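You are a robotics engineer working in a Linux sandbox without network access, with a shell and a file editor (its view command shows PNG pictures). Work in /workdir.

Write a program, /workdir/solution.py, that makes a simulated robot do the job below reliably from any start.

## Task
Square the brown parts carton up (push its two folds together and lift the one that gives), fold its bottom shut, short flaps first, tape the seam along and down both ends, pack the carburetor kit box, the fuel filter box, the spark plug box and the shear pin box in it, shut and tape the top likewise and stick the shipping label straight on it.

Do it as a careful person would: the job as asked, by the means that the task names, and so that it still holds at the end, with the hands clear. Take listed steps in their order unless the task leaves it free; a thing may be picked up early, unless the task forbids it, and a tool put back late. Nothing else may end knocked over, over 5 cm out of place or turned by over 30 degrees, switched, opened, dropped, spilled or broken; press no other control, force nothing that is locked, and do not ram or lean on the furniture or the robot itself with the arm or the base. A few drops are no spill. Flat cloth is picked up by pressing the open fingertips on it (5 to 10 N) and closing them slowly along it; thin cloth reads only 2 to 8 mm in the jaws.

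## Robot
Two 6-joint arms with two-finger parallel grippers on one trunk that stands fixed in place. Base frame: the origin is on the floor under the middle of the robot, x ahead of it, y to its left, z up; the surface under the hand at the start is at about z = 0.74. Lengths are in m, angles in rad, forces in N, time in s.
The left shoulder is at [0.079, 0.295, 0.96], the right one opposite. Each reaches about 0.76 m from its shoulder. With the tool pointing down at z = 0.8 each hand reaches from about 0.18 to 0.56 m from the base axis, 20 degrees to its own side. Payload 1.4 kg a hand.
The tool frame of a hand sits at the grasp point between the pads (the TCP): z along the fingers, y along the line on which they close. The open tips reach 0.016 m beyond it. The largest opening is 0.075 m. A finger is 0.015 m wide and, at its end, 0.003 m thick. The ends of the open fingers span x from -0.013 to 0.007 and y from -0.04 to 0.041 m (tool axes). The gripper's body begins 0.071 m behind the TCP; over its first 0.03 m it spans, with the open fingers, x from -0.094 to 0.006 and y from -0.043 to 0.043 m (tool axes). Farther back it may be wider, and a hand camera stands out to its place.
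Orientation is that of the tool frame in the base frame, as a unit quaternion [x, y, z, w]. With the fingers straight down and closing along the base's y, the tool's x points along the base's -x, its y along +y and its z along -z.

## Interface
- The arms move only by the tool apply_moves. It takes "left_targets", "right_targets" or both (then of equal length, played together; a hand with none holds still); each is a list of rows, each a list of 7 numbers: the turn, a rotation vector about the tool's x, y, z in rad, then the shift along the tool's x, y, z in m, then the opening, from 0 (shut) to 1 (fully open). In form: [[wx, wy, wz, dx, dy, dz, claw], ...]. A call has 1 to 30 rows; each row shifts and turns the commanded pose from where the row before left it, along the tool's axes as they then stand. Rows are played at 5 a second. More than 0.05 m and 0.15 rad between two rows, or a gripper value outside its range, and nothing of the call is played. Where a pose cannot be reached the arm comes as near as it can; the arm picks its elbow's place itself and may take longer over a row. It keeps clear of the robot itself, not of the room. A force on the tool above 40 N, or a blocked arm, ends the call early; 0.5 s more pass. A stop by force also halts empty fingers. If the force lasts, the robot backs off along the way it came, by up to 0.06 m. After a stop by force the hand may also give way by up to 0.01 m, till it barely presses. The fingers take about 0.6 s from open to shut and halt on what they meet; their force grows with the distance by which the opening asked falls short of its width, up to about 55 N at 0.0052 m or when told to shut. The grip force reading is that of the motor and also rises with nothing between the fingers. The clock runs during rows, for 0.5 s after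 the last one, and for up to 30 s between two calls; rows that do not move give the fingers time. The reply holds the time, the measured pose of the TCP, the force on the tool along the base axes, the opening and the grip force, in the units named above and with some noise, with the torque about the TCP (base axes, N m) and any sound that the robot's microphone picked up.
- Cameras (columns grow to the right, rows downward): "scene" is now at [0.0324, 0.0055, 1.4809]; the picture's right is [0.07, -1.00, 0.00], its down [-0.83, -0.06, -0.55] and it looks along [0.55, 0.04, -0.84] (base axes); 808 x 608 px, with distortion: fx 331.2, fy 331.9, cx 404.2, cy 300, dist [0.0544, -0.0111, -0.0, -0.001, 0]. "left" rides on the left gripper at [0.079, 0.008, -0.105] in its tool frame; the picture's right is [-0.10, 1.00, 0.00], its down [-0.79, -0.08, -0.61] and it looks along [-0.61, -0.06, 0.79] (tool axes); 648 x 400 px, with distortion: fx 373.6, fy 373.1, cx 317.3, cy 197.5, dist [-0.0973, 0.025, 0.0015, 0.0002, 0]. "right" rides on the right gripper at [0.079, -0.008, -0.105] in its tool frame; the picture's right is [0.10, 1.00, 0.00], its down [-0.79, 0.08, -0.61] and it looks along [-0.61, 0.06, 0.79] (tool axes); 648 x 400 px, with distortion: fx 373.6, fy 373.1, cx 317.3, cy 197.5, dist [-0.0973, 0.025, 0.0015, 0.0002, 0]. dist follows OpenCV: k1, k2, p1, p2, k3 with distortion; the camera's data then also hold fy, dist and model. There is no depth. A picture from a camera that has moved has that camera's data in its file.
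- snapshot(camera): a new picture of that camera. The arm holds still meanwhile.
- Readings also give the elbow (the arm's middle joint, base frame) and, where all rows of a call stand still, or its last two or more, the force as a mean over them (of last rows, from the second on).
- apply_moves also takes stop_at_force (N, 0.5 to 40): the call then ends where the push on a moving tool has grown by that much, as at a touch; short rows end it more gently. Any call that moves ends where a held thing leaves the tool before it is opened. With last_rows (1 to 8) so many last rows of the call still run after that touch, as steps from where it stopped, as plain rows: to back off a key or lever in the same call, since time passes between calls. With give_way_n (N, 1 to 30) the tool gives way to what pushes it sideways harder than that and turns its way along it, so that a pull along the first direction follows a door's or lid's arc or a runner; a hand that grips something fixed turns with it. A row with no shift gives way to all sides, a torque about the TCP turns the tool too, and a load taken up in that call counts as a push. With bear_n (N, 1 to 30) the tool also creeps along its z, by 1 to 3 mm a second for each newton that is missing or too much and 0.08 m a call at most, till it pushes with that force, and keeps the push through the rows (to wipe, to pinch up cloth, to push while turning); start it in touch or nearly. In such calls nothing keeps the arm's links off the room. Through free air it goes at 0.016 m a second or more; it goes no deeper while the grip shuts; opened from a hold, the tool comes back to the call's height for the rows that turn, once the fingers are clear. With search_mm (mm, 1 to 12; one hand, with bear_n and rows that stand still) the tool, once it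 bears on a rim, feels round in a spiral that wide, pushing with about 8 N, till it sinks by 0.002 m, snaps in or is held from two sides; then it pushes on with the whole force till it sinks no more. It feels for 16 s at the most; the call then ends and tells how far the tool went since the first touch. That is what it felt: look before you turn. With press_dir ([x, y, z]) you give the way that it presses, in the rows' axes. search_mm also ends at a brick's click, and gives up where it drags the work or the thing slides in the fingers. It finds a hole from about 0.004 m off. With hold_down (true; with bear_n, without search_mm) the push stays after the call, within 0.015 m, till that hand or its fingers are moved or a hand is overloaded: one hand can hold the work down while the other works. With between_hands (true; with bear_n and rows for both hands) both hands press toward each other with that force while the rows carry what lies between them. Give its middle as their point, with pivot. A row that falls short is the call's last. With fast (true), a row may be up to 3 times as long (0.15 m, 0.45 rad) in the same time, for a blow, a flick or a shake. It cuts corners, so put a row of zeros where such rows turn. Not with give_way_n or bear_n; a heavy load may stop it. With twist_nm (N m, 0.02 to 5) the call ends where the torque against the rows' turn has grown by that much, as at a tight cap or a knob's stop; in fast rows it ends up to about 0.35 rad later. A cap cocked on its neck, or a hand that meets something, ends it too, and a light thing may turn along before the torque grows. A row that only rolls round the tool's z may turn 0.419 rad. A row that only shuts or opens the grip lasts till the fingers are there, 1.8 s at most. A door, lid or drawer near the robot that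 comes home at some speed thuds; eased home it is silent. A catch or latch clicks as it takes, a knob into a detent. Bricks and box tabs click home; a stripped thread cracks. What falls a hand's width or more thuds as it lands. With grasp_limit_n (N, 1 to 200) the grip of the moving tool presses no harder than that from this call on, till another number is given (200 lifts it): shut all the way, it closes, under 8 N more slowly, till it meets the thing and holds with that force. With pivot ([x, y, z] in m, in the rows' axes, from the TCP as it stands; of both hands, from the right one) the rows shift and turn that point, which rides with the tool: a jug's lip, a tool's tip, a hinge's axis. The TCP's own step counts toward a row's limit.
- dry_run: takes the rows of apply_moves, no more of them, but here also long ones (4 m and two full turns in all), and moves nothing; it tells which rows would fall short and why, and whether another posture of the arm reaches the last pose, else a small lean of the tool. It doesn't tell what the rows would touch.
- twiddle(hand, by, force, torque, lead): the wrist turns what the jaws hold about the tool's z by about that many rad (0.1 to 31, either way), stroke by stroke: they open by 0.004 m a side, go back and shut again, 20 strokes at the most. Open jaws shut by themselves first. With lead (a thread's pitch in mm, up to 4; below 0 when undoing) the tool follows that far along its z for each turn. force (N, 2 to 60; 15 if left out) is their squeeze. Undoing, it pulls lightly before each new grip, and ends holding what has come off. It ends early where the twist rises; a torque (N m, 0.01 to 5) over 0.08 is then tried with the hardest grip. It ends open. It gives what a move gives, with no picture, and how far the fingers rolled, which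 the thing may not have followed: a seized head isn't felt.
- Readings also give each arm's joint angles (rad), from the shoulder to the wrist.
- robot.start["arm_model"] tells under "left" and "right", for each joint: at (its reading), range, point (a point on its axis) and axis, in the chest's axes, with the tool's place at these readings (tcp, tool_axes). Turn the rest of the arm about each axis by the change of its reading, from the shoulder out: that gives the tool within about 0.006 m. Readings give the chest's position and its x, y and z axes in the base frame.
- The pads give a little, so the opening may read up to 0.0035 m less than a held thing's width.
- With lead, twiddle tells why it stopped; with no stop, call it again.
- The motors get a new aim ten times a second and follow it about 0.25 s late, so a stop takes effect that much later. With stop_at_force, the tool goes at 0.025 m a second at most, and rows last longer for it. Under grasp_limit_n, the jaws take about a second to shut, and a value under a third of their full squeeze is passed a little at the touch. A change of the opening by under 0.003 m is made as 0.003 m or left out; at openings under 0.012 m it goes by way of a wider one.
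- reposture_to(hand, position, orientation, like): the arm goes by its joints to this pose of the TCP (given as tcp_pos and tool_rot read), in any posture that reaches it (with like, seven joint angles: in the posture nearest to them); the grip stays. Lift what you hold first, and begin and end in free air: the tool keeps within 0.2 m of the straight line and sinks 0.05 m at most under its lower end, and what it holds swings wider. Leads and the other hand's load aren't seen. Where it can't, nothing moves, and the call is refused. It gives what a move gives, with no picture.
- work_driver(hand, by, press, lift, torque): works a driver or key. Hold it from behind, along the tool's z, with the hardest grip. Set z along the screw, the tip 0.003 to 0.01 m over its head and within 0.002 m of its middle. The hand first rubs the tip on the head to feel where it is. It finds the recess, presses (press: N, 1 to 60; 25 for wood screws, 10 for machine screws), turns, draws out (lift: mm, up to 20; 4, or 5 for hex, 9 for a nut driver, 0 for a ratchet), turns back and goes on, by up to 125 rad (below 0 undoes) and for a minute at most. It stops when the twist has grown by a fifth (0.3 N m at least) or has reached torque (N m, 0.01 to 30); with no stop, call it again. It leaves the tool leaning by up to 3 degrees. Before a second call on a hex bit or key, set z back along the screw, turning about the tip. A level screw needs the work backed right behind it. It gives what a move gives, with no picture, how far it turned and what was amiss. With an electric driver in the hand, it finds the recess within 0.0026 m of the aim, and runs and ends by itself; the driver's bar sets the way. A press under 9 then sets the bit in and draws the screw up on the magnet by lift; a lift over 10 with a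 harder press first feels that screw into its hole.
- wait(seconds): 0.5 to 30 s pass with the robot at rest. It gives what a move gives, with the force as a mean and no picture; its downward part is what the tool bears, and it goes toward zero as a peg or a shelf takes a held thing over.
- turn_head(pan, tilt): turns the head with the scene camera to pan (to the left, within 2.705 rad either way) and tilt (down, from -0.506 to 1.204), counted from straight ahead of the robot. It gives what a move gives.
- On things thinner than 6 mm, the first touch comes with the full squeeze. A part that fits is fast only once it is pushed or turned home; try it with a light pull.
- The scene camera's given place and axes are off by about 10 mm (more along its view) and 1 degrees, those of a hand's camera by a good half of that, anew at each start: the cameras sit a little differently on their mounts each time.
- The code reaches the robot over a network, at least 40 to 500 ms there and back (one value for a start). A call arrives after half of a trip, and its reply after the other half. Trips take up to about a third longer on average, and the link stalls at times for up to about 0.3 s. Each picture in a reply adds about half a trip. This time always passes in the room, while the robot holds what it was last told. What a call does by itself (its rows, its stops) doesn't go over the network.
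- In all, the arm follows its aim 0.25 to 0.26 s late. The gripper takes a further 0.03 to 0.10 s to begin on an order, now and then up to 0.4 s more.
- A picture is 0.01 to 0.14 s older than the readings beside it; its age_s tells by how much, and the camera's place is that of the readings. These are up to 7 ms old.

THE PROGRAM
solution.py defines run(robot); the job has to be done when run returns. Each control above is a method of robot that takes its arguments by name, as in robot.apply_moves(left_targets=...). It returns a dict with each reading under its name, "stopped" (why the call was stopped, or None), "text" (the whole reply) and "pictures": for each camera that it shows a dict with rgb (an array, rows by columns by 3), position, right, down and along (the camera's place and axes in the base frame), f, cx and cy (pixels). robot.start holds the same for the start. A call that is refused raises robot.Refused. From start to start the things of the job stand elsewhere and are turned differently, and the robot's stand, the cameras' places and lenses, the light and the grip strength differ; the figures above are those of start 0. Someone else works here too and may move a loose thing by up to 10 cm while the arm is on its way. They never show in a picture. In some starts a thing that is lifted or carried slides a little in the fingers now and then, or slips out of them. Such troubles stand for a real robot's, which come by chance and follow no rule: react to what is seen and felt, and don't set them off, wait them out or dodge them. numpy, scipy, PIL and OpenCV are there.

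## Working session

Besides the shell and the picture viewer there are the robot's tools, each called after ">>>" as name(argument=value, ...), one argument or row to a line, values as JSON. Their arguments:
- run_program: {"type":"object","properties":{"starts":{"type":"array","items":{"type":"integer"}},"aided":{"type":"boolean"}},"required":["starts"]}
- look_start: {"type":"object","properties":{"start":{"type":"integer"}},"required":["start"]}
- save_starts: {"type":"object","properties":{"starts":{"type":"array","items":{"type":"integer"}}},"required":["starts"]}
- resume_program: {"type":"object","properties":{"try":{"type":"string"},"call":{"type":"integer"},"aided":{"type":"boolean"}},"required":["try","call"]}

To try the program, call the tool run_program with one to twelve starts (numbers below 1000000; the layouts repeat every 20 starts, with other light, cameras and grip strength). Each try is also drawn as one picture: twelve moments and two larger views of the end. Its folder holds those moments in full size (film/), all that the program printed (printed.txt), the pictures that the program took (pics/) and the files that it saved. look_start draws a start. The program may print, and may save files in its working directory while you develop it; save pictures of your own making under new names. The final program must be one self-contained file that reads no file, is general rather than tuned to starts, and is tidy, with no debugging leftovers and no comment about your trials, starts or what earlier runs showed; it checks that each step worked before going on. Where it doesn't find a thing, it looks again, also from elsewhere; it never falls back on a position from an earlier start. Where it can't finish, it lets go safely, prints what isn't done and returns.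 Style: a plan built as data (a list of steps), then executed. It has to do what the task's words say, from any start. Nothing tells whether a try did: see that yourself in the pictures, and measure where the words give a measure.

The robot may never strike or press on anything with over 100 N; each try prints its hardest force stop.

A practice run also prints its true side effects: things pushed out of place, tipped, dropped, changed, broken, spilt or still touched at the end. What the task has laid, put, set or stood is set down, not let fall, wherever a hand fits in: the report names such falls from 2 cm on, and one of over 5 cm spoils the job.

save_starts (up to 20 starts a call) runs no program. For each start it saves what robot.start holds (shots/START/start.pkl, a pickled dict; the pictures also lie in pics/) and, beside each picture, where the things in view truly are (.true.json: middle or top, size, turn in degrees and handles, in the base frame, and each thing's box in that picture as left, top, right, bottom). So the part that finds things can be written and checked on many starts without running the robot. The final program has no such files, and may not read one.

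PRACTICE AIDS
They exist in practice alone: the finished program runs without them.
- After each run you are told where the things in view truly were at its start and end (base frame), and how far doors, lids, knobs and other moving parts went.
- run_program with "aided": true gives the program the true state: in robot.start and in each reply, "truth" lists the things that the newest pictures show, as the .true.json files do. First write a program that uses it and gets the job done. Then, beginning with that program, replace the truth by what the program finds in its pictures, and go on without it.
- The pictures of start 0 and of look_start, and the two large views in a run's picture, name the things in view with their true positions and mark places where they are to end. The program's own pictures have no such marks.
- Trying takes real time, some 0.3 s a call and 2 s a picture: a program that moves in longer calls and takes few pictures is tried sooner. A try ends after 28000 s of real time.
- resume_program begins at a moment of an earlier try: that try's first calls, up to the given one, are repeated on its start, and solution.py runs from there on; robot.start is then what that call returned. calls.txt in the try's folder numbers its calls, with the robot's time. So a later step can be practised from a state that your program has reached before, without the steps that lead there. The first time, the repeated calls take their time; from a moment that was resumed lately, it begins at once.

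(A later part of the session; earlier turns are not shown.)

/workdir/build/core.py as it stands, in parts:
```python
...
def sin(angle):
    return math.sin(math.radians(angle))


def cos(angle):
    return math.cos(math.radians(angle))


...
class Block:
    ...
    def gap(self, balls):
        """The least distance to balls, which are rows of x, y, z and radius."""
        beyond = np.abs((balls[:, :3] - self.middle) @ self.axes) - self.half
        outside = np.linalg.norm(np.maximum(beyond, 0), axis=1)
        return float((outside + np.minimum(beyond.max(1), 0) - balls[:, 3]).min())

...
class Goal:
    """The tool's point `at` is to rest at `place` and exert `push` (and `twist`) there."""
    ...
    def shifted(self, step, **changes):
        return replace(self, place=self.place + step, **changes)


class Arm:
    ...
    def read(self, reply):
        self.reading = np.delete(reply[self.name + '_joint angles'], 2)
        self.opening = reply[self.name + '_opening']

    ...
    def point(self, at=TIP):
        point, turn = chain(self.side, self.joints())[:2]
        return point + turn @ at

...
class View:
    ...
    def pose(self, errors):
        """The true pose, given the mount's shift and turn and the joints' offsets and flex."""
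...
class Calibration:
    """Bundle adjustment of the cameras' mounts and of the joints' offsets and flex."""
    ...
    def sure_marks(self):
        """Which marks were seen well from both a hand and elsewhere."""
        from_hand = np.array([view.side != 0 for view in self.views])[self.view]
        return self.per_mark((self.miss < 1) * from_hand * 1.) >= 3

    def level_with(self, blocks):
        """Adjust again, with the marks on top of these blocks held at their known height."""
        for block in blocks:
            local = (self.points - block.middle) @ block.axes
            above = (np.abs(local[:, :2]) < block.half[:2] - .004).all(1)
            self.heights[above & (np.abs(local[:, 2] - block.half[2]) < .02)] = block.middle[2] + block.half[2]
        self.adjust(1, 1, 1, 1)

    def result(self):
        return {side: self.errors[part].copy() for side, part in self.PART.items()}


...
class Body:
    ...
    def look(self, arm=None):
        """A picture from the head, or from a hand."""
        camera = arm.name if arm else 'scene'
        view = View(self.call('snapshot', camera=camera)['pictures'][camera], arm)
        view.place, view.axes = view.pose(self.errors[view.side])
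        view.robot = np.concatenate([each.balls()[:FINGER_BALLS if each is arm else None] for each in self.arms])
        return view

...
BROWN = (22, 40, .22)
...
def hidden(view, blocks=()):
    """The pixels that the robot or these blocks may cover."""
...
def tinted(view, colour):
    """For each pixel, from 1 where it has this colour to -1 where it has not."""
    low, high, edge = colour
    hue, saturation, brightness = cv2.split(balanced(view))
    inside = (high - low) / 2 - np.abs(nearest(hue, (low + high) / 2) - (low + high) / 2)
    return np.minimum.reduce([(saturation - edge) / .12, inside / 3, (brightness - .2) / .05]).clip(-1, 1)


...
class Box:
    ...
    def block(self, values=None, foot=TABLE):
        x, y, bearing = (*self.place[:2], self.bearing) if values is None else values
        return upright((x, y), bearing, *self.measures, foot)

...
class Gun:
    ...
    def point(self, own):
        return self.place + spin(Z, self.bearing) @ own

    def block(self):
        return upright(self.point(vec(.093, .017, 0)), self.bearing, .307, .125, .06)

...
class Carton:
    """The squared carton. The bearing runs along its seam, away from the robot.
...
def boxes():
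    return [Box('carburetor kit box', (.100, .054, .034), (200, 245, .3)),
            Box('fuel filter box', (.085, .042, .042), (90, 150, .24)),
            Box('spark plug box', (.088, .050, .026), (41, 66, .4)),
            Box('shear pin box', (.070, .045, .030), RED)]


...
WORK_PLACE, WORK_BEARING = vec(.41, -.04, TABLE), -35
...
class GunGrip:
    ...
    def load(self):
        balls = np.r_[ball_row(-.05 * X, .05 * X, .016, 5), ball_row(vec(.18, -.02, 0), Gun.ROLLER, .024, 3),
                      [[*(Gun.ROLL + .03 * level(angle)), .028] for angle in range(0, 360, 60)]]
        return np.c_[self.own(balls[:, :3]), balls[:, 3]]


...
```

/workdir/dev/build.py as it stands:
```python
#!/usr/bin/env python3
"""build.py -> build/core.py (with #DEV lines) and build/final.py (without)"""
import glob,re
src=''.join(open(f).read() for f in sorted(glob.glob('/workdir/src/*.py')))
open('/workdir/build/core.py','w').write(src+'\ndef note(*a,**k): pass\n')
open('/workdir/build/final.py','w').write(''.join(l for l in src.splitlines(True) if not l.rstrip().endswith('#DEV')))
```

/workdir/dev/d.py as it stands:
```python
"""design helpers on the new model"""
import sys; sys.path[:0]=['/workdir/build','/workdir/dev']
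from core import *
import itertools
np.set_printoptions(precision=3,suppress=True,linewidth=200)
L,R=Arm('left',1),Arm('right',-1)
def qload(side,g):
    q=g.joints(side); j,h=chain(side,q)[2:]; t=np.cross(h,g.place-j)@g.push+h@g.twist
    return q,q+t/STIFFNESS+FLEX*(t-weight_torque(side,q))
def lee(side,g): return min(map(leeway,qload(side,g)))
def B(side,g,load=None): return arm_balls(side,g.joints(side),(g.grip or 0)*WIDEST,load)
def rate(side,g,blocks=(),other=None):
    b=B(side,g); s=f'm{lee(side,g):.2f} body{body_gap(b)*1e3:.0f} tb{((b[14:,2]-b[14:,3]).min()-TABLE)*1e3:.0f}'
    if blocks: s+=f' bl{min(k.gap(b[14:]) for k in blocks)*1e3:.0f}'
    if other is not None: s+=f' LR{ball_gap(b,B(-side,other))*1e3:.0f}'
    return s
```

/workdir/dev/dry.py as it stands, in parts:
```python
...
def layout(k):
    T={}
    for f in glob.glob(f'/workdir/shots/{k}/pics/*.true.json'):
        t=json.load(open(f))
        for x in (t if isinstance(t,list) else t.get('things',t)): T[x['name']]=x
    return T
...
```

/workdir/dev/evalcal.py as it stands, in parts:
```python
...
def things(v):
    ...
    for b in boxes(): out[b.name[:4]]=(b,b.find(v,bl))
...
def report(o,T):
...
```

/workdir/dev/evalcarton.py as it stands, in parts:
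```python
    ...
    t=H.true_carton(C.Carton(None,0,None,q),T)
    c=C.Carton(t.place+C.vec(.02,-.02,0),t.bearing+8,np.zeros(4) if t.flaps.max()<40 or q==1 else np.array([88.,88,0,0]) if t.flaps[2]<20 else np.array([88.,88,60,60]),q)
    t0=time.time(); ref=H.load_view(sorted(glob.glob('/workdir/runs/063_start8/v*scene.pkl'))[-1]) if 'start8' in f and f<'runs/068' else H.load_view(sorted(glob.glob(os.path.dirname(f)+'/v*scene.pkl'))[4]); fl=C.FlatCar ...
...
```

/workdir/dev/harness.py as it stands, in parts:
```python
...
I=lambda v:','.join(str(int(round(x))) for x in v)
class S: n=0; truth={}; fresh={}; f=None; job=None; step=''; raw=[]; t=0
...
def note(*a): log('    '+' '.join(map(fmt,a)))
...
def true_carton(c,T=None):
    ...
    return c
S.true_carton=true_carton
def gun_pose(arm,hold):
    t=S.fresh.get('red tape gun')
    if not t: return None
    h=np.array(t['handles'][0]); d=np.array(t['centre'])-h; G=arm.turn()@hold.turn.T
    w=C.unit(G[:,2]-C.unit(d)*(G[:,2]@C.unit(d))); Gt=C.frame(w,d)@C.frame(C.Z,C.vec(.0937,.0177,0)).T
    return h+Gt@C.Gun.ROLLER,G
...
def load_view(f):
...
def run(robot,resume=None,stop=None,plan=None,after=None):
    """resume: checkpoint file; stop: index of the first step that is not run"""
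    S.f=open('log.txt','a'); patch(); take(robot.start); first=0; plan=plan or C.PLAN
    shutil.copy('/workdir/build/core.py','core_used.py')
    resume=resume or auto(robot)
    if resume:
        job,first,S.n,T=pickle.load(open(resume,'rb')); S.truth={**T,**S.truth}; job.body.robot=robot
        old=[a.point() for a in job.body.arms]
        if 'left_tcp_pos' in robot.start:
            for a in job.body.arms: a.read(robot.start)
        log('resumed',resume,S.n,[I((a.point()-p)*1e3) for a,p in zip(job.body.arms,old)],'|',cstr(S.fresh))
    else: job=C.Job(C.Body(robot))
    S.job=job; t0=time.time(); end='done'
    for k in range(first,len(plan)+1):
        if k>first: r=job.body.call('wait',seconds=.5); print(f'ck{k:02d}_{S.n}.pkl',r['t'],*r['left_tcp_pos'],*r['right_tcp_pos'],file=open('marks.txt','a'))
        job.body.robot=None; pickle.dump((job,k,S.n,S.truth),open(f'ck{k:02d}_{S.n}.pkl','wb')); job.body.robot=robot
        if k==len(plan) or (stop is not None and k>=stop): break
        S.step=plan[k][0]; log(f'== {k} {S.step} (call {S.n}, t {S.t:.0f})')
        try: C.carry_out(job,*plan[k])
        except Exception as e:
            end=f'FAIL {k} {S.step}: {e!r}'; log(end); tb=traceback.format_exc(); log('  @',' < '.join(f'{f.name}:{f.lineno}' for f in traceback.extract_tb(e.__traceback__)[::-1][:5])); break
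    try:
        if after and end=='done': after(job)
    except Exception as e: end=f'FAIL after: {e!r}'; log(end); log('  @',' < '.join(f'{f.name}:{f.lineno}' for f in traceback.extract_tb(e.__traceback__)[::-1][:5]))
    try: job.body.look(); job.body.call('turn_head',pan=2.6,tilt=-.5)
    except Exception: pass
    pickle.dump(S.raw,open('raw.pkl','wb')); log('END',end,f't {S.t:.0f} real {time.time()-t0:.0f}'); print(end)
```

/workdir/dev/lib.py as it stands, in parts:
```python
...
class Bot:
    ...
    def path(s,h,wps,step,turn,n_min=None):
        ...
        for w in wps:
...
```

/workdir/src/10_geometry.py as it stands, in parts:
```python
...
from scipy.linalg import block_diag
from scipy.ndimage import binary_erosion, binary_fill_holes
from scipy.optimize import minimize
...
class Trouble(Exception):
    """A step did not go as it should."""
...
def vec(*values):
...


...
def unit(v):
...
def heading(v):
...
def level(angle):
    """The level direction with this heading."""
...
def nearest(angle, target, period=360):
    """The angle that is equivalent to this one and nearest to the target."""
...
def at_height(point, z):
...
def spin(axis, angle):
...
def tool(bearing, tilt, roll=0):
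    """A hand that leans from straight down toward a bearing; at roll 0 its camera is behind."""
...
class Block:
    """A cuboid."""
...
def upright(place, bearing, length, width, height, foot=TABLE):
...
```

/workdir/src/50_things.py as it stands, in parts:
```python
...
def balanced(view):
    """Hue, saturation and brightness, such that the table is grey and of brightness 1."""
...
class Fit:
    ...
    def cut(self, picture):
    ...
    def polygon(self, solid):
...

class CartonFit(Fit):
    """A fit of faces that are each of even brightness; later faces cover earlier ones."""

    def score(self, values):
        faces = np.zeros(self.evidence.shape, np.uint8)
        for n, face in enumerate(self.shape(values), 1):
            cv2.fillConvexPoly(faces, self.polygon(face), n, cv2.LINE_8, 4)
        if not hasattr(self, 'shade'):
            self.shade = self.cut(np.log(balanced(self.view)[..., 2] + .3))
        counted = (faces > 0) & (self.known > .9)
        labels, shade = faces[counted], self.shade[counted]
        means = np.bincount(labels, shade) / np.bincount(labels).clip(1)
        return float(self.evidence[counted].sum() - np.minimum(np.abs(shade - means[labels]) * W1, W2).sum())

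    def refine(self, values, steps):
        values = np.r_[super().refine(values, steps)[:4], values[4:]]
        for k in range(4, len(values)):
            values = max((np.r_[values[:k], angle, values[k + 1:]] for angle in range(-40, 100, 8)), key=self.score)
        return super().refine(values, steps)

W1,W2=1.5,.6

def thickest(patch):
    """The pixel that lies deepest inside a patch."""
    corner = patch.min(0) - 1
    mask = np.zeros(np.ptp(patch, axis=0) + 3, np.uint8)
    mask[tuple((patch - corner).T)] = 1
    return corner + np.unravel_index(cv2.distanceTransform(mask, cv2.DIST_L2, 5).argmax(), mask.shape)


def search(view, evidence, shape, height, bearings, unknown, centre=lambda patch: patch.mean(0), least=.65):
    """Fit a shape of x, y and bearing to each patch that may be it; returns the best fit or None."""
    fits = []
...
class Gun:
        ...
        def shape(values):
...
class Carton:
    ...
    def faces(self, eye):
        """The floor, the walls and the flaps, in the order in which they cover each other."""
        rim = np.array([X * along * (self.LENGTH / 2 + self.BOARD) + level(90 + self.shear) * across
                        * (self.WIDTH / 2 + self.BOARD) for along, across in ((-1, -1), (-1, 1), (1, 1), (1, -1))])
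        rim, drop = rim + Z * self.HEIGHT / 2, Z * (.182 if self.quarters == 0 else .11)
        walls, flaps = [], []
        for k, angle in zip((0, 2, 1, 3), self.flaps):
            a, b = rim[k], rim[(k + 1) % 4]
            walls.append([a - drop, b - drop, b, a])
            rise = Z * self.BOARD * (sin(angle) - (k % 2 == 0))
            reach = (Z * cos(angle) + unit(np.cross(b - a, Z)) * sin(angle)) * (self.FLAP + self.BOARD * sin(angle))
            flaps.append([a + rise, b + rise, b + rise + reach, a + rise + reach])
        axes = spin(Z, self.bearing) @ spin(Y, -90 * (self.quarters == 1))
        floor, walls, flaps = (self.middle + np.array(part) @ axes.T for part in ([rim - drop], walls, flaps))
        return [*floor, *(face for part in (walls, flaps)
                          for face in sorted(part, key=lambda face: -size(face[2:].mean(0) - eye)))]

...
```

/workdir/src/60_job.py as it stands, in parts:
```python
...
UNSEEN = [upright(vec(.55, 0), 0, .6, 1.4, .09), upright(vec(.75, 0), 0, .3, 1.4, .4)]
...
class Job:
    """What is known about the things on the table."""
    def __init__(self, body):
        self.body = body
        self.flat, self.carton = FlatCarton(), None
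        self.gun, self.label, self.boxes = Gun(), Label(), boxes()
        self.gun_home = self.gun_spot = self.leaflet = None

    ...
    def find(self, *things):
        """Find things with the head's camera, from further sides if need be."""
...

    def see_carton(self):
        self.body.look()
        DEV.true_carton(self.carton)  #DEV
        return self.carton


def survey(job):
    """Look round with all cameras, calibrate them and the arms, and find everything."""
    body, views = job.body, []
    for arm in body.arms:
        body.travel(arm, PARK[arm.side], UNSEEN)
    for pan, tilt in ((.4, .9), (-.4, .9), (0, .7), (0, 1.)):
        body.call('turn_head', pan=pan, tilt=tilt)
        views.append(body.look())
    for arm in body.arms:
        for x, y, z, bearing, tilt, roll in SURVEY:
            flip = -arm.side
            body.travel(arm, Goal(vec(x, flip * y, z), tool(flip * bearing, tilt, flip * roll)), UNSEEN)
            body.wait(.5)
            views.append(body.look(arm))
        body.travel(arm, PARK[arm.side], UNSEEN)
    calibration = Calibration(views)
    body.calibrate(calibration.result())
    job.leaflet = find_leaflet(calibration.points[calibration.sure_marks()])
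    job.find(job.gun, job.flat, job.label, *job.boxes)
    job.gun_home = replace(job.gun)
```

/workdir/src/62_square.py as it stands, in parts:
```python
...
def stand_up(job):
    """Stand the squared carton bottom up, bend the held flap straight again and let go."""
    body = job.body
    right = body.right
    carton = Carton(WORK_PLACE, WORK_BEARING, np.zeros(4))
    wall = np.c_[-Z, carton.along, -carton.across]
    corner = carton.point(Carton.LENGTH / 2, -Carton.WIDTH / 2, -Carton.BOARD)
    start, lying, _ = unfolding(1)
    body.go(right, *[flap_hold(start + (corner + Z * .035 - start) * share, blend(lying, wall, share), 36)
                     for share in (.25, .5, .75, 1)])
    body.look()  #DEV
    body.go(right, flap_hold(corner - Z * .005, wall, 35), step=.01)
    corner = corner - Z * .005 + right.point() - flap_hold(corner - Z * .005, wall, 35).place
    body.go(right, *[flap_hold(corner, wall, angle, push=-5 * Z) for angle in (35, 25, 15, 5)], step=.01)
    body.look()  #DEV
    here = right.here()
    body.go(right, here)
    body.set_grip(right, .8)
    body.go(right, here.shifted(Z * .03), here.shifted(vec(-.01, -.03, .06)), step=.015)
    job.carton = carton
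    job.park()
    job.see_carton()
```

View /workdir/pics/a.png

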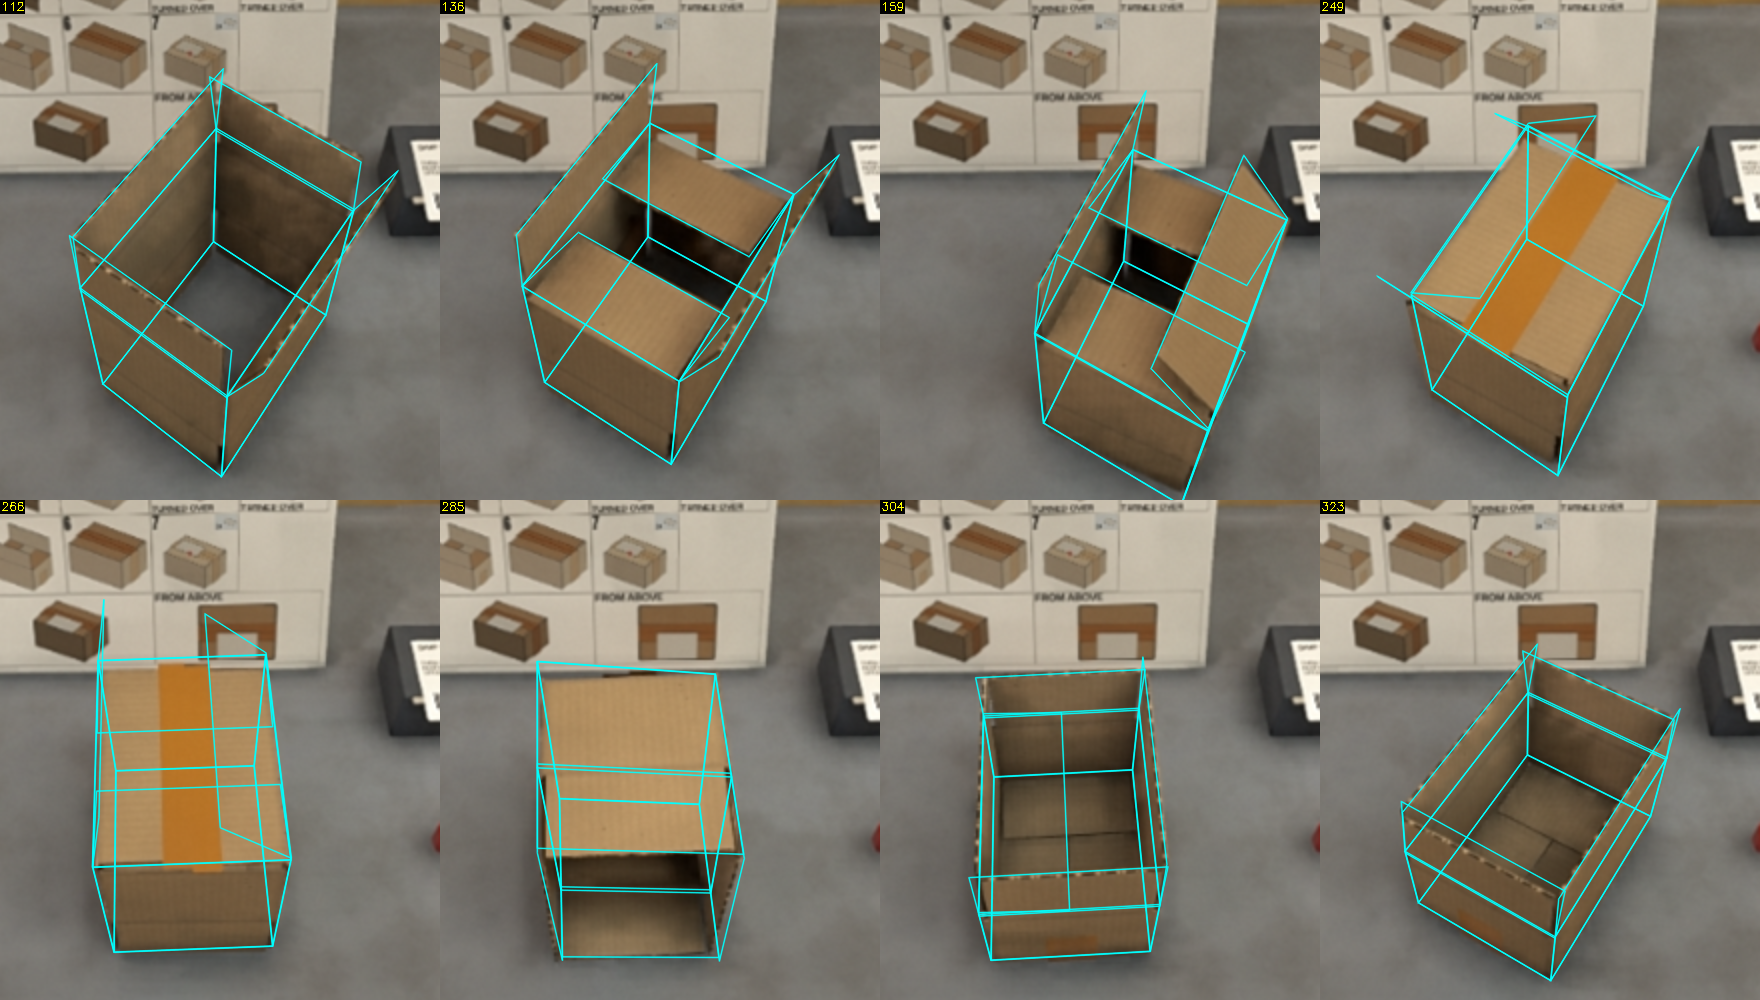

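```bash
cd /workdir; grep -h "floor\|edge" runs/064_start8/log.txt; cat dev/evalcal.py; ls -d runs/062* runs/063*
```

```text
    floor 2m 9m
    edge 9m
import sys; sys.path[:0]=['/workdir/dev']
from harness import *
from core import *
def err(o,t,per,off=0,key='centre'):
    p=np.array(t[key] if key=='centre' else t[key][0]); return f"{I((o.place-p)[:2]*1e3)},{nearest(o.bearing-t['yaw']-off,0,per):.0f}"
def things(v):
    out={}; g=Gun(); f=g.find(v); out['gun']=(g,f); bl=[g.block()] if f else []
    for b in boxes(): out[b.name[:4]]=(b,b.find(v,bl))
    l=Label(); out['label']=(l,l.find(v)); c=FlatCarton(); out['flat']=(c,c.find(v)); return out
def report(o,T):
    s=[]
    for k,(x,f) in o.items():
        if not f: s.append(k+':-'); continue
        if k=='gun': e=err(x,T['red tape gun'],360,key='handles') if 'red tape gun' in T else '?'
        elif k=='label': e=err(x,T['shipping label'],360,90)
        elif k=='flat': t=T.get('carton'); e=err(x,dict(t,centre=np.array(t['centre'])+level(t['yaw'])*.075),360,90) if t else '?'
        else: e=err(x,T[x.name],180)
        s.append(f'{k}:{e}q{f.quality*100:.0f}')
    return ' '.join(s)
if __name__=='__main__':
  for D in sys.argv[1:]:
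    V=[load_view(f) for f in sorted(glob.glob(D+'/v*.pkl'))]; T=V[-1].all; V=V[:20]; t=time.time()
    for v in V:
        if v.side: v.robot=np.zeros((0,4))
    if os.path.exists(D+'/cal.pkl'): cal=pickle.load(open(D+'/cal.pkl','rb')); cal.views=V
    else: cal=Calibration(V); cal.views=None; pickle.dump(cal,open(D+'/cal.pkl','wb')); cal.views=V
    v=V[3]; v.place,v.axes=v.pose(cal.result()[0]); o=things(v); pt=pickle.load(open(D+'/truecam.pkl','rb'))[0]; d0=pt-v.place
    cal.level_with([x.block() for k,(x,f) in o.items() if f and k not in('gun','flat')]); m=~np.isnan(cal.heights)
    v.place,v.axes=v.pose(cal.result()[0]); o=things(v); lf=find_leaflet(cal.points[cal.sure_marks()])
    print(D[-7:],I(d0*1e3),I((pt-v.place)*1e3),report(o,T),m.sum(),lf and (I(lf.middle*1e3),round(heading(lf.axes[:,0]))),round(time.time()-t))
runs/062_start0
runs/062_start1
runs/062_start10
runs/062_start12
runs/062_start14
runs/062_start2
runs/062_start4
runs/062_start5
runs/062_start6
runs/062_start7
runs/063_start0
runs/063_start1
runs/063_start4
runs/063_start8
```

```bash
cd /workdir; cat > /tmp/t.py <<'EOF'
import sys,glob,os,pickle
from evalcal import *
for D in sorted(glob.glob('/workdir/runs/06[23]_*')):
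    V=[load_view(f) for f in sorted(glob.glob(D+'/v*.pkl'))]; T=V[-1].all; V=V[:20]
    for v in V:
        if v.side: v.robot=np.zeros((0,4))
    if os.path.exists(D+'/cal.pkl'): cal=pickle.load(open(D+'/cal.pkl','rb')); cal.views=V
    else: cal=Calibration(V); cal.views=None; pickle.dump(cal,open(D+'/cal.pkl','wb')); cal.views=V
    v=V[3]; v.place,v.axes=v.pose(cal.result()[0]); o=things(v); out=[]; p0=v.place
    for k,(x,f) in o.items():
        if not f or k=='gun': continue
        b=x.block(); loc=(cal.points-b.middle)@b.axes; m=(np.abs(loc[:,:2])<b.half[:2]-.004).all(1)&(np.abs(loc[:,2]-b.half[2])<.02)&cal.sure_marks()
        if m.sum()>1: out.append(f'{k[:3]}{np.median(loc[m,2]-b.half[2])*1e3:+.0f}')
    r0=report({k:o[k] for k in('flat','label','carb')},T)
    cal.level_with([x.block() for k,(x,f) in o.items() if f and k not in('gun','flat')]); v.place,v.axes=v.pose(cal.result()[0]); o=things(v)
    print(D[-7:],*out,'|',r0,'|',I((v.place-p0)*1e3),report({k:o[k] for k in('flat','label','carb')},T))
EOF
dev/py /tmp/t.py | sed 's/q[0-9]*//g'
```

```text
_start0 spa-8 fla-3 | flat:-6,-4,0 label:-14,-2,-0 carb:-5,-7,-1 | 0,0,0 flat:-6,-5,0 label:-13,-2,-1 carb:-5,-6,-1
_start1 fla-1 | flat:-3,-1,0 label:-7,2,0 carb:-6,0,2 | 0,0,0 flat:-3,0,0 label:-7,2,0 carb:-6,0,2
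start10 car-4 | flat:-7,3,1 label:-7,7,0 carb:-7,2,-0 | 0,0,1 flat:-6,3,1 label:-6,7,0 carb:-6,2,-0
start12 | flat:-4,-2,0 label:-8,7,0 carb:-7,-5,0 | 0,0,0 flat:-5,-2,0 label:-8,6,0 carb:-7,-5,-0
start14 | flat:-8,-1,2 label:-10,2,-0 carb:-6,-4,1 | 0,0,0 flat:-7,-1,1 label:-10,2,0 carb:-6,-4,1
_start2 | flat:-2,2,1 label:-4,6,0 carb:-6,3,1 | 0,0,0 flat:-2,3,1 label:-3,6,1 carb:-6,3,0
_start4 car-15 fla-3 | flat:-6,3,1 label:-10,6,0 carb:-9,-2,1 | 0,0,0 flat:-6,3,1 label:-10,6,0 carb:-9,-2,1
_start5 | flat:-5,2,1 label:-9,5,-0 carb:-7,0,-0 | 0,0,0 flat:-4,2,1 label:-8,5,-0 carb:-6,0,-1
_start6 | flat:-8,-9,1 label:-7,-7,-0 carb:-6,-16,-0 | 0,1,0 flat:-8,-9,1 label:-7,-7,-1 carb:-5,-16,-0
_start7 car-5 fue-3 | flat:0,4,1 label:-5,11,1 carb:-7,5,0 | 0,0,0 flat:1,5,1 label:-4,11,1 carb:-6,6,0
_start0 spa-9 | flat:-6,-5,0 label:-15,-1,-1 carb:-5,-7,-1 | 0,0,1 flat:-6,-5,0 label:-15,-2,-1 carb:-4,-7,-1
_start1 car-5 fla-2 | flat:-4,-2,1 label:-7,2,1 carb:-8,-1,2 | 0,0,0 flat:-4,-1,1 label:-7,2,1 carb:-8,-1,2
_start4 car-10 | flat:-6,5,1 label:-13,8,1 carb:-10,-2,1 | 0,0,0 flat:-6,4,1 label:-13,8,1 carb:-10,-3,1
_start8 | flat:-9,9,1 label:-12,14,0 carb:-15,6,2 | 0,0,1 flat:-9,9,1 label:-12,14,0 carb:-15,7,2
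```

```bash
cd /workdir; python3 - <<'EOF'
p='/workdir/src/50_things.py'; s=open(p).read()
a=s.index("class CartonFit"); b=s.index("def thickest")
s=s[:a]+'''class CartonFit(Fit):
    """A fit of faces that are each of even brightness; later faces cover earlier ones.

    The numbers are x, y, bearing, shear and the flaps' angles. The last five leave their
    expected values only for good evidence.
    """

    def __init__(self, view, evidence, shape, starts, steps, unknown):
        self.expected, self.shade = starts[0][3:], None
        super().__init__(view, evidence, shape, starts, steps, unknown)

    def score(self, values):
        if self.shade is None:
            self.shade = self.cut(np.log(balanced(self.view)[..., 2] + .3))
        faces = np.zeros(self.evidence.shape, np.uint8)
        for n, face in enumerate(self.shape(values), 1):
            cv2.fillConvexPoly(faces, self.polygon(face), n, cv2.LINE_8, 4)
        counted = (faces > 0) & (self.known > .9)
        labels, shade = faces[counted], self.shade[counted]
        means = np.bincount(labels, shade) / np.bincount(labels).clip(1)
        uneven = np.minimum(np.abs(shade - means[labels]) * 1.5, .6).sum()
        surprise = 25 * np.log1p(((values[3:] - self.expected) / 8) ** 2).sum() + 10 * abs(values[3])
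        return float(self.evidence[counted].sum() - uneven - surprise * self.zoom ** 2)

    def refine(self, values, steps):
        values = np.r_[super().refine(values, steps)[:4], values[4:]]
        for k in range(4, len(values)):
            values = max((np.r_[values[:k], angle, values[k + 1:]] for angle in range(-40, 100, 8)), key=self.score)
        return super().refine(values, steps)


'''+s[b:]
a=s.index("        rim = np.array([X * along"); b=s.index("        axes = spin(Z, self.bearing) @ spin(Y, -90")
s=s[:a]+'''        rim = np.array([X * along * (self.LENGTH + self.BOARD) + level(90 + self.shear) * across * (self.WIDTH + self.BOARD)
                        + Z * self.HEIGHT for along, across in ((-1, -1), (-1, 1), (1, 1), (1, -1))]) / 2
        drop, walls, flaps = Z * (.181 if self.quarters == 0 else .109), [], []
        for k, angle in zip((0, 2, 1, 3), self.flaps):
            a, b = rim[k], rim[(k + 1) % 4]
            walls.append([a - drop, b - drop, b, a])
            slot, rise = unit(b - a) * .002, Z * self.BOARD * (sin(angle) / 2 - (k % 2 == 0))
            a, b = a + slot + rise, b - slot + rise
            reach = (Z * cos(angle) + unit(np.cross(slot, Z)) * sin(angle)) * (self.FLAP + self.BOARD / 2 * sin(angle))
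            flaps.append([a, b, b + reach, a + reach])
'''+s[b:]
open(p,'w').write(s)
p='/workdir/dev/evalcarton.py'; s=open(p).read()
s=s.replace("np.array([88.,88,0,0]) if t.flaps[2]<20 else np.array([88.,88,60,60])","np.array([88.,88,0,0]) if t.flaps[3]<20 else np.array([88.,88,53,53]) if t.flaps[3]<80 else np.full(4,90.)")
open(p,'w').write(s)
EOF
python3 dev/build.py; dev/py dev/evalcarton.py -p runs/064_start8/v{112,136,159}_scene.pkl runs/067_start8/v{249,266,285,304,323}_scene.pkl runs/065_start8/v{163,238}_scene.pkl runs/066_start8/v1[0-7]*_scene.pkl
```

```text
064 112 0 d -6,7 b 1 sh -4/-4 -1,7,3,-22 / 0,0,0,-21 q0.99 c0.99 0.7s
064 136 0 d -8,8 b 0 sh -3/-2 94,90,2,-22 / 87,85,0,-21 q0.98 c0.98 0.6s
064 159 0 d -7,11 b 4 sh -4/-3 93,92,4,42 / 89,87,1,46 q0.92 c0.97 0.6s
067 249 0 d -9,8 b 1 sh -4/-2 89,94,88,92 / 90,90,90,90 q0.97 c0.98 0.6s
067 266 0 d -6,8 b 1 sh -0/-2 91,90,92,50 / 90,90,90,90 q0.97 c0.98 0.5s
067 285 1 d -12,5 b 2 sh 0/-2 0,0,0,0 / -1,1,1,0 q0.93 c0.95 0.3s
067 304 2 d -9,13 b 2 sh 0/-2 0,6,10,-2 / 1,1,1,0 q0.98 c0.99 0.7s
067 323 2 d -9,8 b 1 sh 1/-2 2,5,4,0 / 1,1,1,1 q0.97 c0.99 0.7s
065 163 0 d -7,10 b 3 sh -5/-2 94,92,4,49 / 89,86,2,53 q0.94 c0.97 0.7s
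065 238 0 d -11,5 b 1 sh -3/-3 90,88,1,81 / 89,85,-1,52 q0.97 c0.98 0.7s
066 138 0 d -8,8 b 1 sh -4/-2 94,88,1,-25 / 87,85,0,-24 q0.98 c0.98 0.7s
066 168 0 d -8,7 b 1 sh -3/-1 93,94,54,49 / 88,88,53,53 q0.97 c0.97 0.6s
066 170 0 d -9,7 b 1 sh -3/-1 93,95,54,49 / 88,88,53,53 q0.97 c0.97 0.5s
```

```bash
cd /workdir; python3 - <<'EOF'
p='/workdir/src/60_job.py'; s=open(p).read()
a=s.index("    def see_carton"); b=s.index("def survey")
s=s[:a]+'''    def see_carton(self, flaps=None):
        """Find the standing carton, whose flaps should be at these angles."""
        carton = self.carton
        if flaps is not None:
            carton.flaps = np.array(flaps, float)
        self.view = self.body.look()
        fit = carton.find(self.view, [self.gun.block()] if self.body.right.load is None else [], self.clutter)
        note('carton', carton.place[:2], float(carton.bearing), float(carton.shear), carton.flaps, round(fit.quality * 100), DEV.carton_error(carton))  #DEV
        if fit.quality < .85:
            raise Trouble('the carton does not stand as it should')
        return carton


'''+s[b:]
s=s.replace("    job.gun_home = replace(job.gun)\n","""    job.gun_home = replace(job.gun)
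    view, flat = body.look(), job.flat.block()
    brown = (tinted(view, BROWN) > 0) & ~hidden(view, [replace(flat, half=flat.half + .015)])
    job.clutter = binary_dilation(brown & hidden(view, [job.leaflet or UNSEEN[1]]))
""")
s=s.replace("self.gun_home = self.gun_spot = self.leaflet = None","self.gun_home = self.gun_spot = self.leaflet = self.view = None\n        self.clutter = False        # the brown pixels of the leaflet, as the head sees it")
open(p,'w').write(s)
p='/workdir/src/10_geometry.py'; s=open(p).read()
s=s.replace("import binary_erosion","import binary_dilation, binary_erosion")
open(p,'w').write(s)
p='/workdir/dev/harness.py'; s=open(p).read()
s=s.replace("S.true_carton=true_carton\n","""S.true_carton=true_carton
def carton_error(c):
    try: t=true_carton(C.replace(c)); return 'err',(c.place-t.place)[:2],round(c.bearing-t.bearing),'true',I(t.flaps)
    except Exception: return '?'
S.carton_error=carton_error
""")
s=s.replace("        old=[a.point()","""        for k,x in vars(C.Job(job.body)).items(): vars(job).setdefault(k,x)
        old=[a.point()""")
s=s.replace("job.body.robot=None; pickle","job.view=None; job.body.robot=None; pickle")
open(p,'w').write(s)
EOF
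sed -i 's/^    job.carton = carton$/    job.carton = carton/' src/62_square.py; python3 dev/build.py; cat > /tmp/t.py <<'EOF'
from d import *
import dry
for k in range(20):
    T=dry.layout(k); out=[]
    for b in boxes():
        x=T[b.name]; P=at_height(x['centre'],.74+b.measures[2]-.018); yaw=x['yaw']; res=[]
        for side in (1,-1):
            hd=heading(P-vec(.06,side*.3,0)); y=nearest(yaw,hd,180)
            ok=[p for p in range(0,64,4) if min(lee(side,Goal(P+Z*z,tool(y,p),1)) for z in (0,.04))>.12]
            res.append(f'{ok[0]}' if ok else '-')
        hd=heading(P-vec(.06,.3,0))
        out.append(f"{b.name[:2]}({P[0]*100:.0f},{P[1]*100:.0f},{nearest(yaw,hd,180)-hd:.0f}){res[0]}"+(f'/{res[1]}' if res[0]!='0' else ''))
    print(k,*out)
EOF
dev/py /tmp/t.py
```

```text
0 ca(30,26,69)0 fu(41,21,6)0 sp(57,14,-76)20/- sh(36,40,-54)0
1 ca(60,36,12)16/- fu(44,41,-42)0 sp(59,21,52)16/- sh(37,30,2)0
2 ca(32,30,0)0 fu(54,26,-3)4/- sp(30,14,-81)0 sh(54,15,-34)4/-
3 ca(38,31,55)0 fu(52,23,21)0 sp(22,24,78)0 sh(27,45,-34)0
4 ca(49,30,-63)0 fu(50,44,83)0 sp(37,31,19)0 sh(42,46,46)0
5 ca(53,32,48)0 fu(48,20,-54)0 sp(34,18,-9)0 sh(32,38,-11)0
6 ca(63,15,21)28/- fu(51,8,55)4/28 sp(34,7,85)0 sh(52,23,54)0
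7 ca(54,15,30)8/48 fu(66,-4,34)60/44 sp(38,13,48)0 sh(52,29,15)0
8 ca(52,38,-15)0 fu(53,28,-40)0 sp(31,29,-5)0 sh(33,40,-47)0
9 ca(45,25,-41)0 fu(44,15,29)0 sp(26,16,47)0 sh(30,34,40)0
10 ca(48,2,55)4/12 fu(42,35,55)0 sp(30,14,-48)0 sh(27,26,-72)0
11 ca(49,28,86)0 fu(45,16,-73)0 sp(36,34,44)0 sh(38,14,-30)0
12 ca(42,25,87)0 fu(40,36,-9)0 sp(22,35,2)0 sh(28,18,72)0
13 ca(38,37,-10)0 fu(34,26,-53)0 sp(29,46,-58)0 sh(55,32,-19)4/-
14 ca(42,28,2)0 fu(39,19,-18)0 sp(24,26,-9)0 sh(24,39,-14)0
15 ca(44,47,-44)0 fu(62,15,42)28/56 sp(52,32,-34)0 sh(37,28,53)0
16 ca(41,40,89)0 fu(40,28,31)0 sp(37,17,25)0 sh(24,40,-54)0
17 ca(51,44,-83)0 fu(42,28,-19)0 sp(26,45,-0)0 sh(26,25,79)0
18 ca(45,34,-84)0 fu(60,31,13)16/- sp(32,30,-13)0 sh(34,40,-25)0
19 ca(54,30,32)0 fu(57,12,-39)16/- sp(40,25,24)0 sh(31,38,38)0
```

```bash
cd /workdir; cat > /tmp/t.py <<'EOF'
from d import *
c=Carton(WORK_PLACE,WORK_BEARING,np.zeros(4),2); A=spin(Z,c.bearing)
W=[Block(at_height(c.place,.74+.092)+A@vec(s*.107,0,0),A,vec(.002,.075,.092)) for s in(-1,1)]+[Block(at_height(c.place,.74+.093)+A@vec(0,n*.077,0),A,vec(.105,.002,.093)) for n in(1,-1)]
for b,n in zip(boxes(),(.033,-.031,-.033,.031)):
    l,w,h=b.measures
    for s,t in ((-.01,0),(-.005,0),(-.005,3),(.02,11),(.025,15),(.03,18)):
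      if (s<0)!=(b.name[0] in 'cf'): continue
      for lean in (8,14):
        g=Goal(at_height(c.place,.7474+h-.012+.004)+A@vec(s,n,0),A@spin(X,lean*np.sign(n))@tool(0,t),(w+.006)/.075)
        gaps=np.min([[k.gap(B(1,g.shifted(Z*z))) for k in W] for z in (0,.01)],0)
        print(b.name[:4],s,t,lean,(gaps*1e3).round(),'m%.2f'%lee(1,g),'top m%.2f'%lee(1,replace(g,place=at_height(g.place,.96),turn=tool(c.bearing,t))))
EOF
dev/py /tmp/t.py
```

```text
carb -0.01 0 8 [-12.   1.  -7.  40.] m0.25 top m-0.41
carb -0.01 0 14 [-12.  -3.   1.  27.] m0.19 top m-0.41
carb -0.005 0 8 [-7. -1. -7. 40.] m0.19 top m-0.45
carb -0.005 0 14 [-7. -5.  1. 27.] m0.06 top m-0.45
carb -0.005 3 8 [-14.   8.  -6.  39.] m0.37 top m-0.36
carb -0.005 3 14 [-14.   4.   2.  28.] m0.32 top m-0.36
fuel -0.01 0 8 [-12.  11.  43.   1.] m0.28 top m-0.48
fuel -0.01 0 14 [-12.   8.  36.   9.] m0.33 top m-0.48
fuel -0.005 0 8 [-7.  9. 43.  1.] m0.21 top m-0.52
fuel -0.005 0 14 [-7.  6. 36.  9.] m0.28 top m-0.52
fuel -0.005 3 8 [-14.  17.  43.   2.] m0.39 top m-0.43
fuel -0.005 3 14 [-14.  14.  35.   9.] m0.44 top m-0.43
spar 0.02 11 8 [-6.  7. 40. -3.] m0.63 top m-0.36
spar 0.02 11 14 [-6.  7. 32.  4.] m0.68 top m-0.36
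spar 0.025 15 8 [-9.  8. 39. -3.] m0.77 top m-0.26
spar 0.025 15 14 [-9.  8. 31.  5.] m0.81 top m-0.26
spar 0.03 18 8 [-10.   8.  39.  -3.] m0.85 top m-0.20
spar 0.03 18 14 [-10.   8.  30.   5.] m0.88 top m-0.20
shea 0.02 11 8 [-6.  7.  2. 40.] m0.58 top m-0.28
shea 0.02 11 14 [-6.  7.  9. 29.] m0.54 top m-0.28
shea 0.025 15 8 [-9.  8.  2. 40.] m0.72 top m-0.19
shea 0.025 15 14 [-9.  8.  9. 31.] m0.69 top m-0.19
shea 0.03 18 8 [-10.   8.   2.  39.] m0.82 top m-0.12
shea 0.03 18 14 [-10.   8.   9.  31.] m0.79 top m-0.12
```

```bash
cd /workdir; cat > /tmp/t.py <<'EOF'
from d import *
c=Carton(WORK_PLACE,WORK_BEARING,np.zeros(4),2); A=spin(Z,c.bearing); s=c.bearing
W=[Block(at_height(c.place,.74+.093)+A@vec(0,n*.077,0),A,vec(.105,.002,.093)) for n in(1,-1)]
feeder=upright(vec(.62,-.27),0,.125,.125,.075); leaf=Block(vec(.64,0,.873),spin(Y,27),vec(.004,.23,.155))
def P(e,a,r=.055): return c.point(e*(.107+r*sin(a)),0,-.008+r*cos(a))
for tl in (15,25):
  for b,t,r in ((60,40,-30),(75,40,-15),(90,40,0),(90,45,0)):
    o=[]
    for a in (-15,60):
        gl=Goal(P(-1,a),tool(s,tl),1,-4*c.along*cos(a)-4*Z*sin(a)); gr=Goal(P(1,a),tool(s+b,t,r),0,4*c.along*cos(a)-4*Z*sin(a))
        o.append(f'L m{lee(1,gl):.2f} R '+rate(-1,gr,W+[feeder,leaf],gl))
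    print(tl,b,t,r,*o,sep=' | ')
print('inward start')
for out in (.075,.04,0):
    gl=Goal(c.point(-.107-out,0,.037),tool(s,40),1,3*c.along); gr=Goal(c.point(.107+out,0,.037),tool(s+122,52,30),0,-3*c.along)
    print(out,rate(1,gl,W),'|',rate(-1,gr,W+[feeder,leaf],gl))
EOF
dev/py /tmp/t.py
```

```text
15 | 60 | 40 | -30 | L m0.54 R m1.20 body217 tb178 bl38 LR29 | L m0.75 R m1.28 body234 tb169 bl19 LR129
15 | 75 | 40 | -15 | L m0.54 R m1.22 body225 tb178 bl38 LR50 | L m0.75 R m1.24 body235 tb163 bl18 LR159
15 | 90 | 40 | 0 | L m0.54 R m1.12 body234 tb178 bl41 LR68 | L m0.75 R m1.09 body237 tb162 bl26 LR185
15 | 90 | 45 | 0 | L m0.54 R m1.11 body230 tb173 bl34 LR68 | L m0.75 R m1.04 body237 tb148 bl19 LR189
25 | 60 | 40 | -30 | L m0.80 R m1.20 body217 tb178 bl38 LR52 | L m0.89 R m1.28 body234 tb169 bl19 LR160
25 | 75 | 40 | -15 | L m0.80 R m1.22 body225 tb178 bl38 LR67 | L m0.89 R m1.24 body235 tb163 bl18 LR187
25 | 90 | 40 | 0 | L m0.80 R m1.12 body234 tb178 bl41 LR84 | L m0.89 R m1.09 body237 tb162 bl26 LR208
25 | 90 | 45 | 0 | L m0.80 R m1.11 body230 tb173 bl34 LR85 | L m0.89 R m1.04 body237 tb148 bl19 LR208
inward start
0.075 m0.58 body69 tb178 bl111 | m0.21 body240 tb155 bl52 LR250
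0.04 m0.69 body69 tb178 bl92 | m0.45 body239 tb155 bl59 LR237
0 m0.83 body76 tb178 bl69 | m0.62 body238 tb155 bl32 LR187
```

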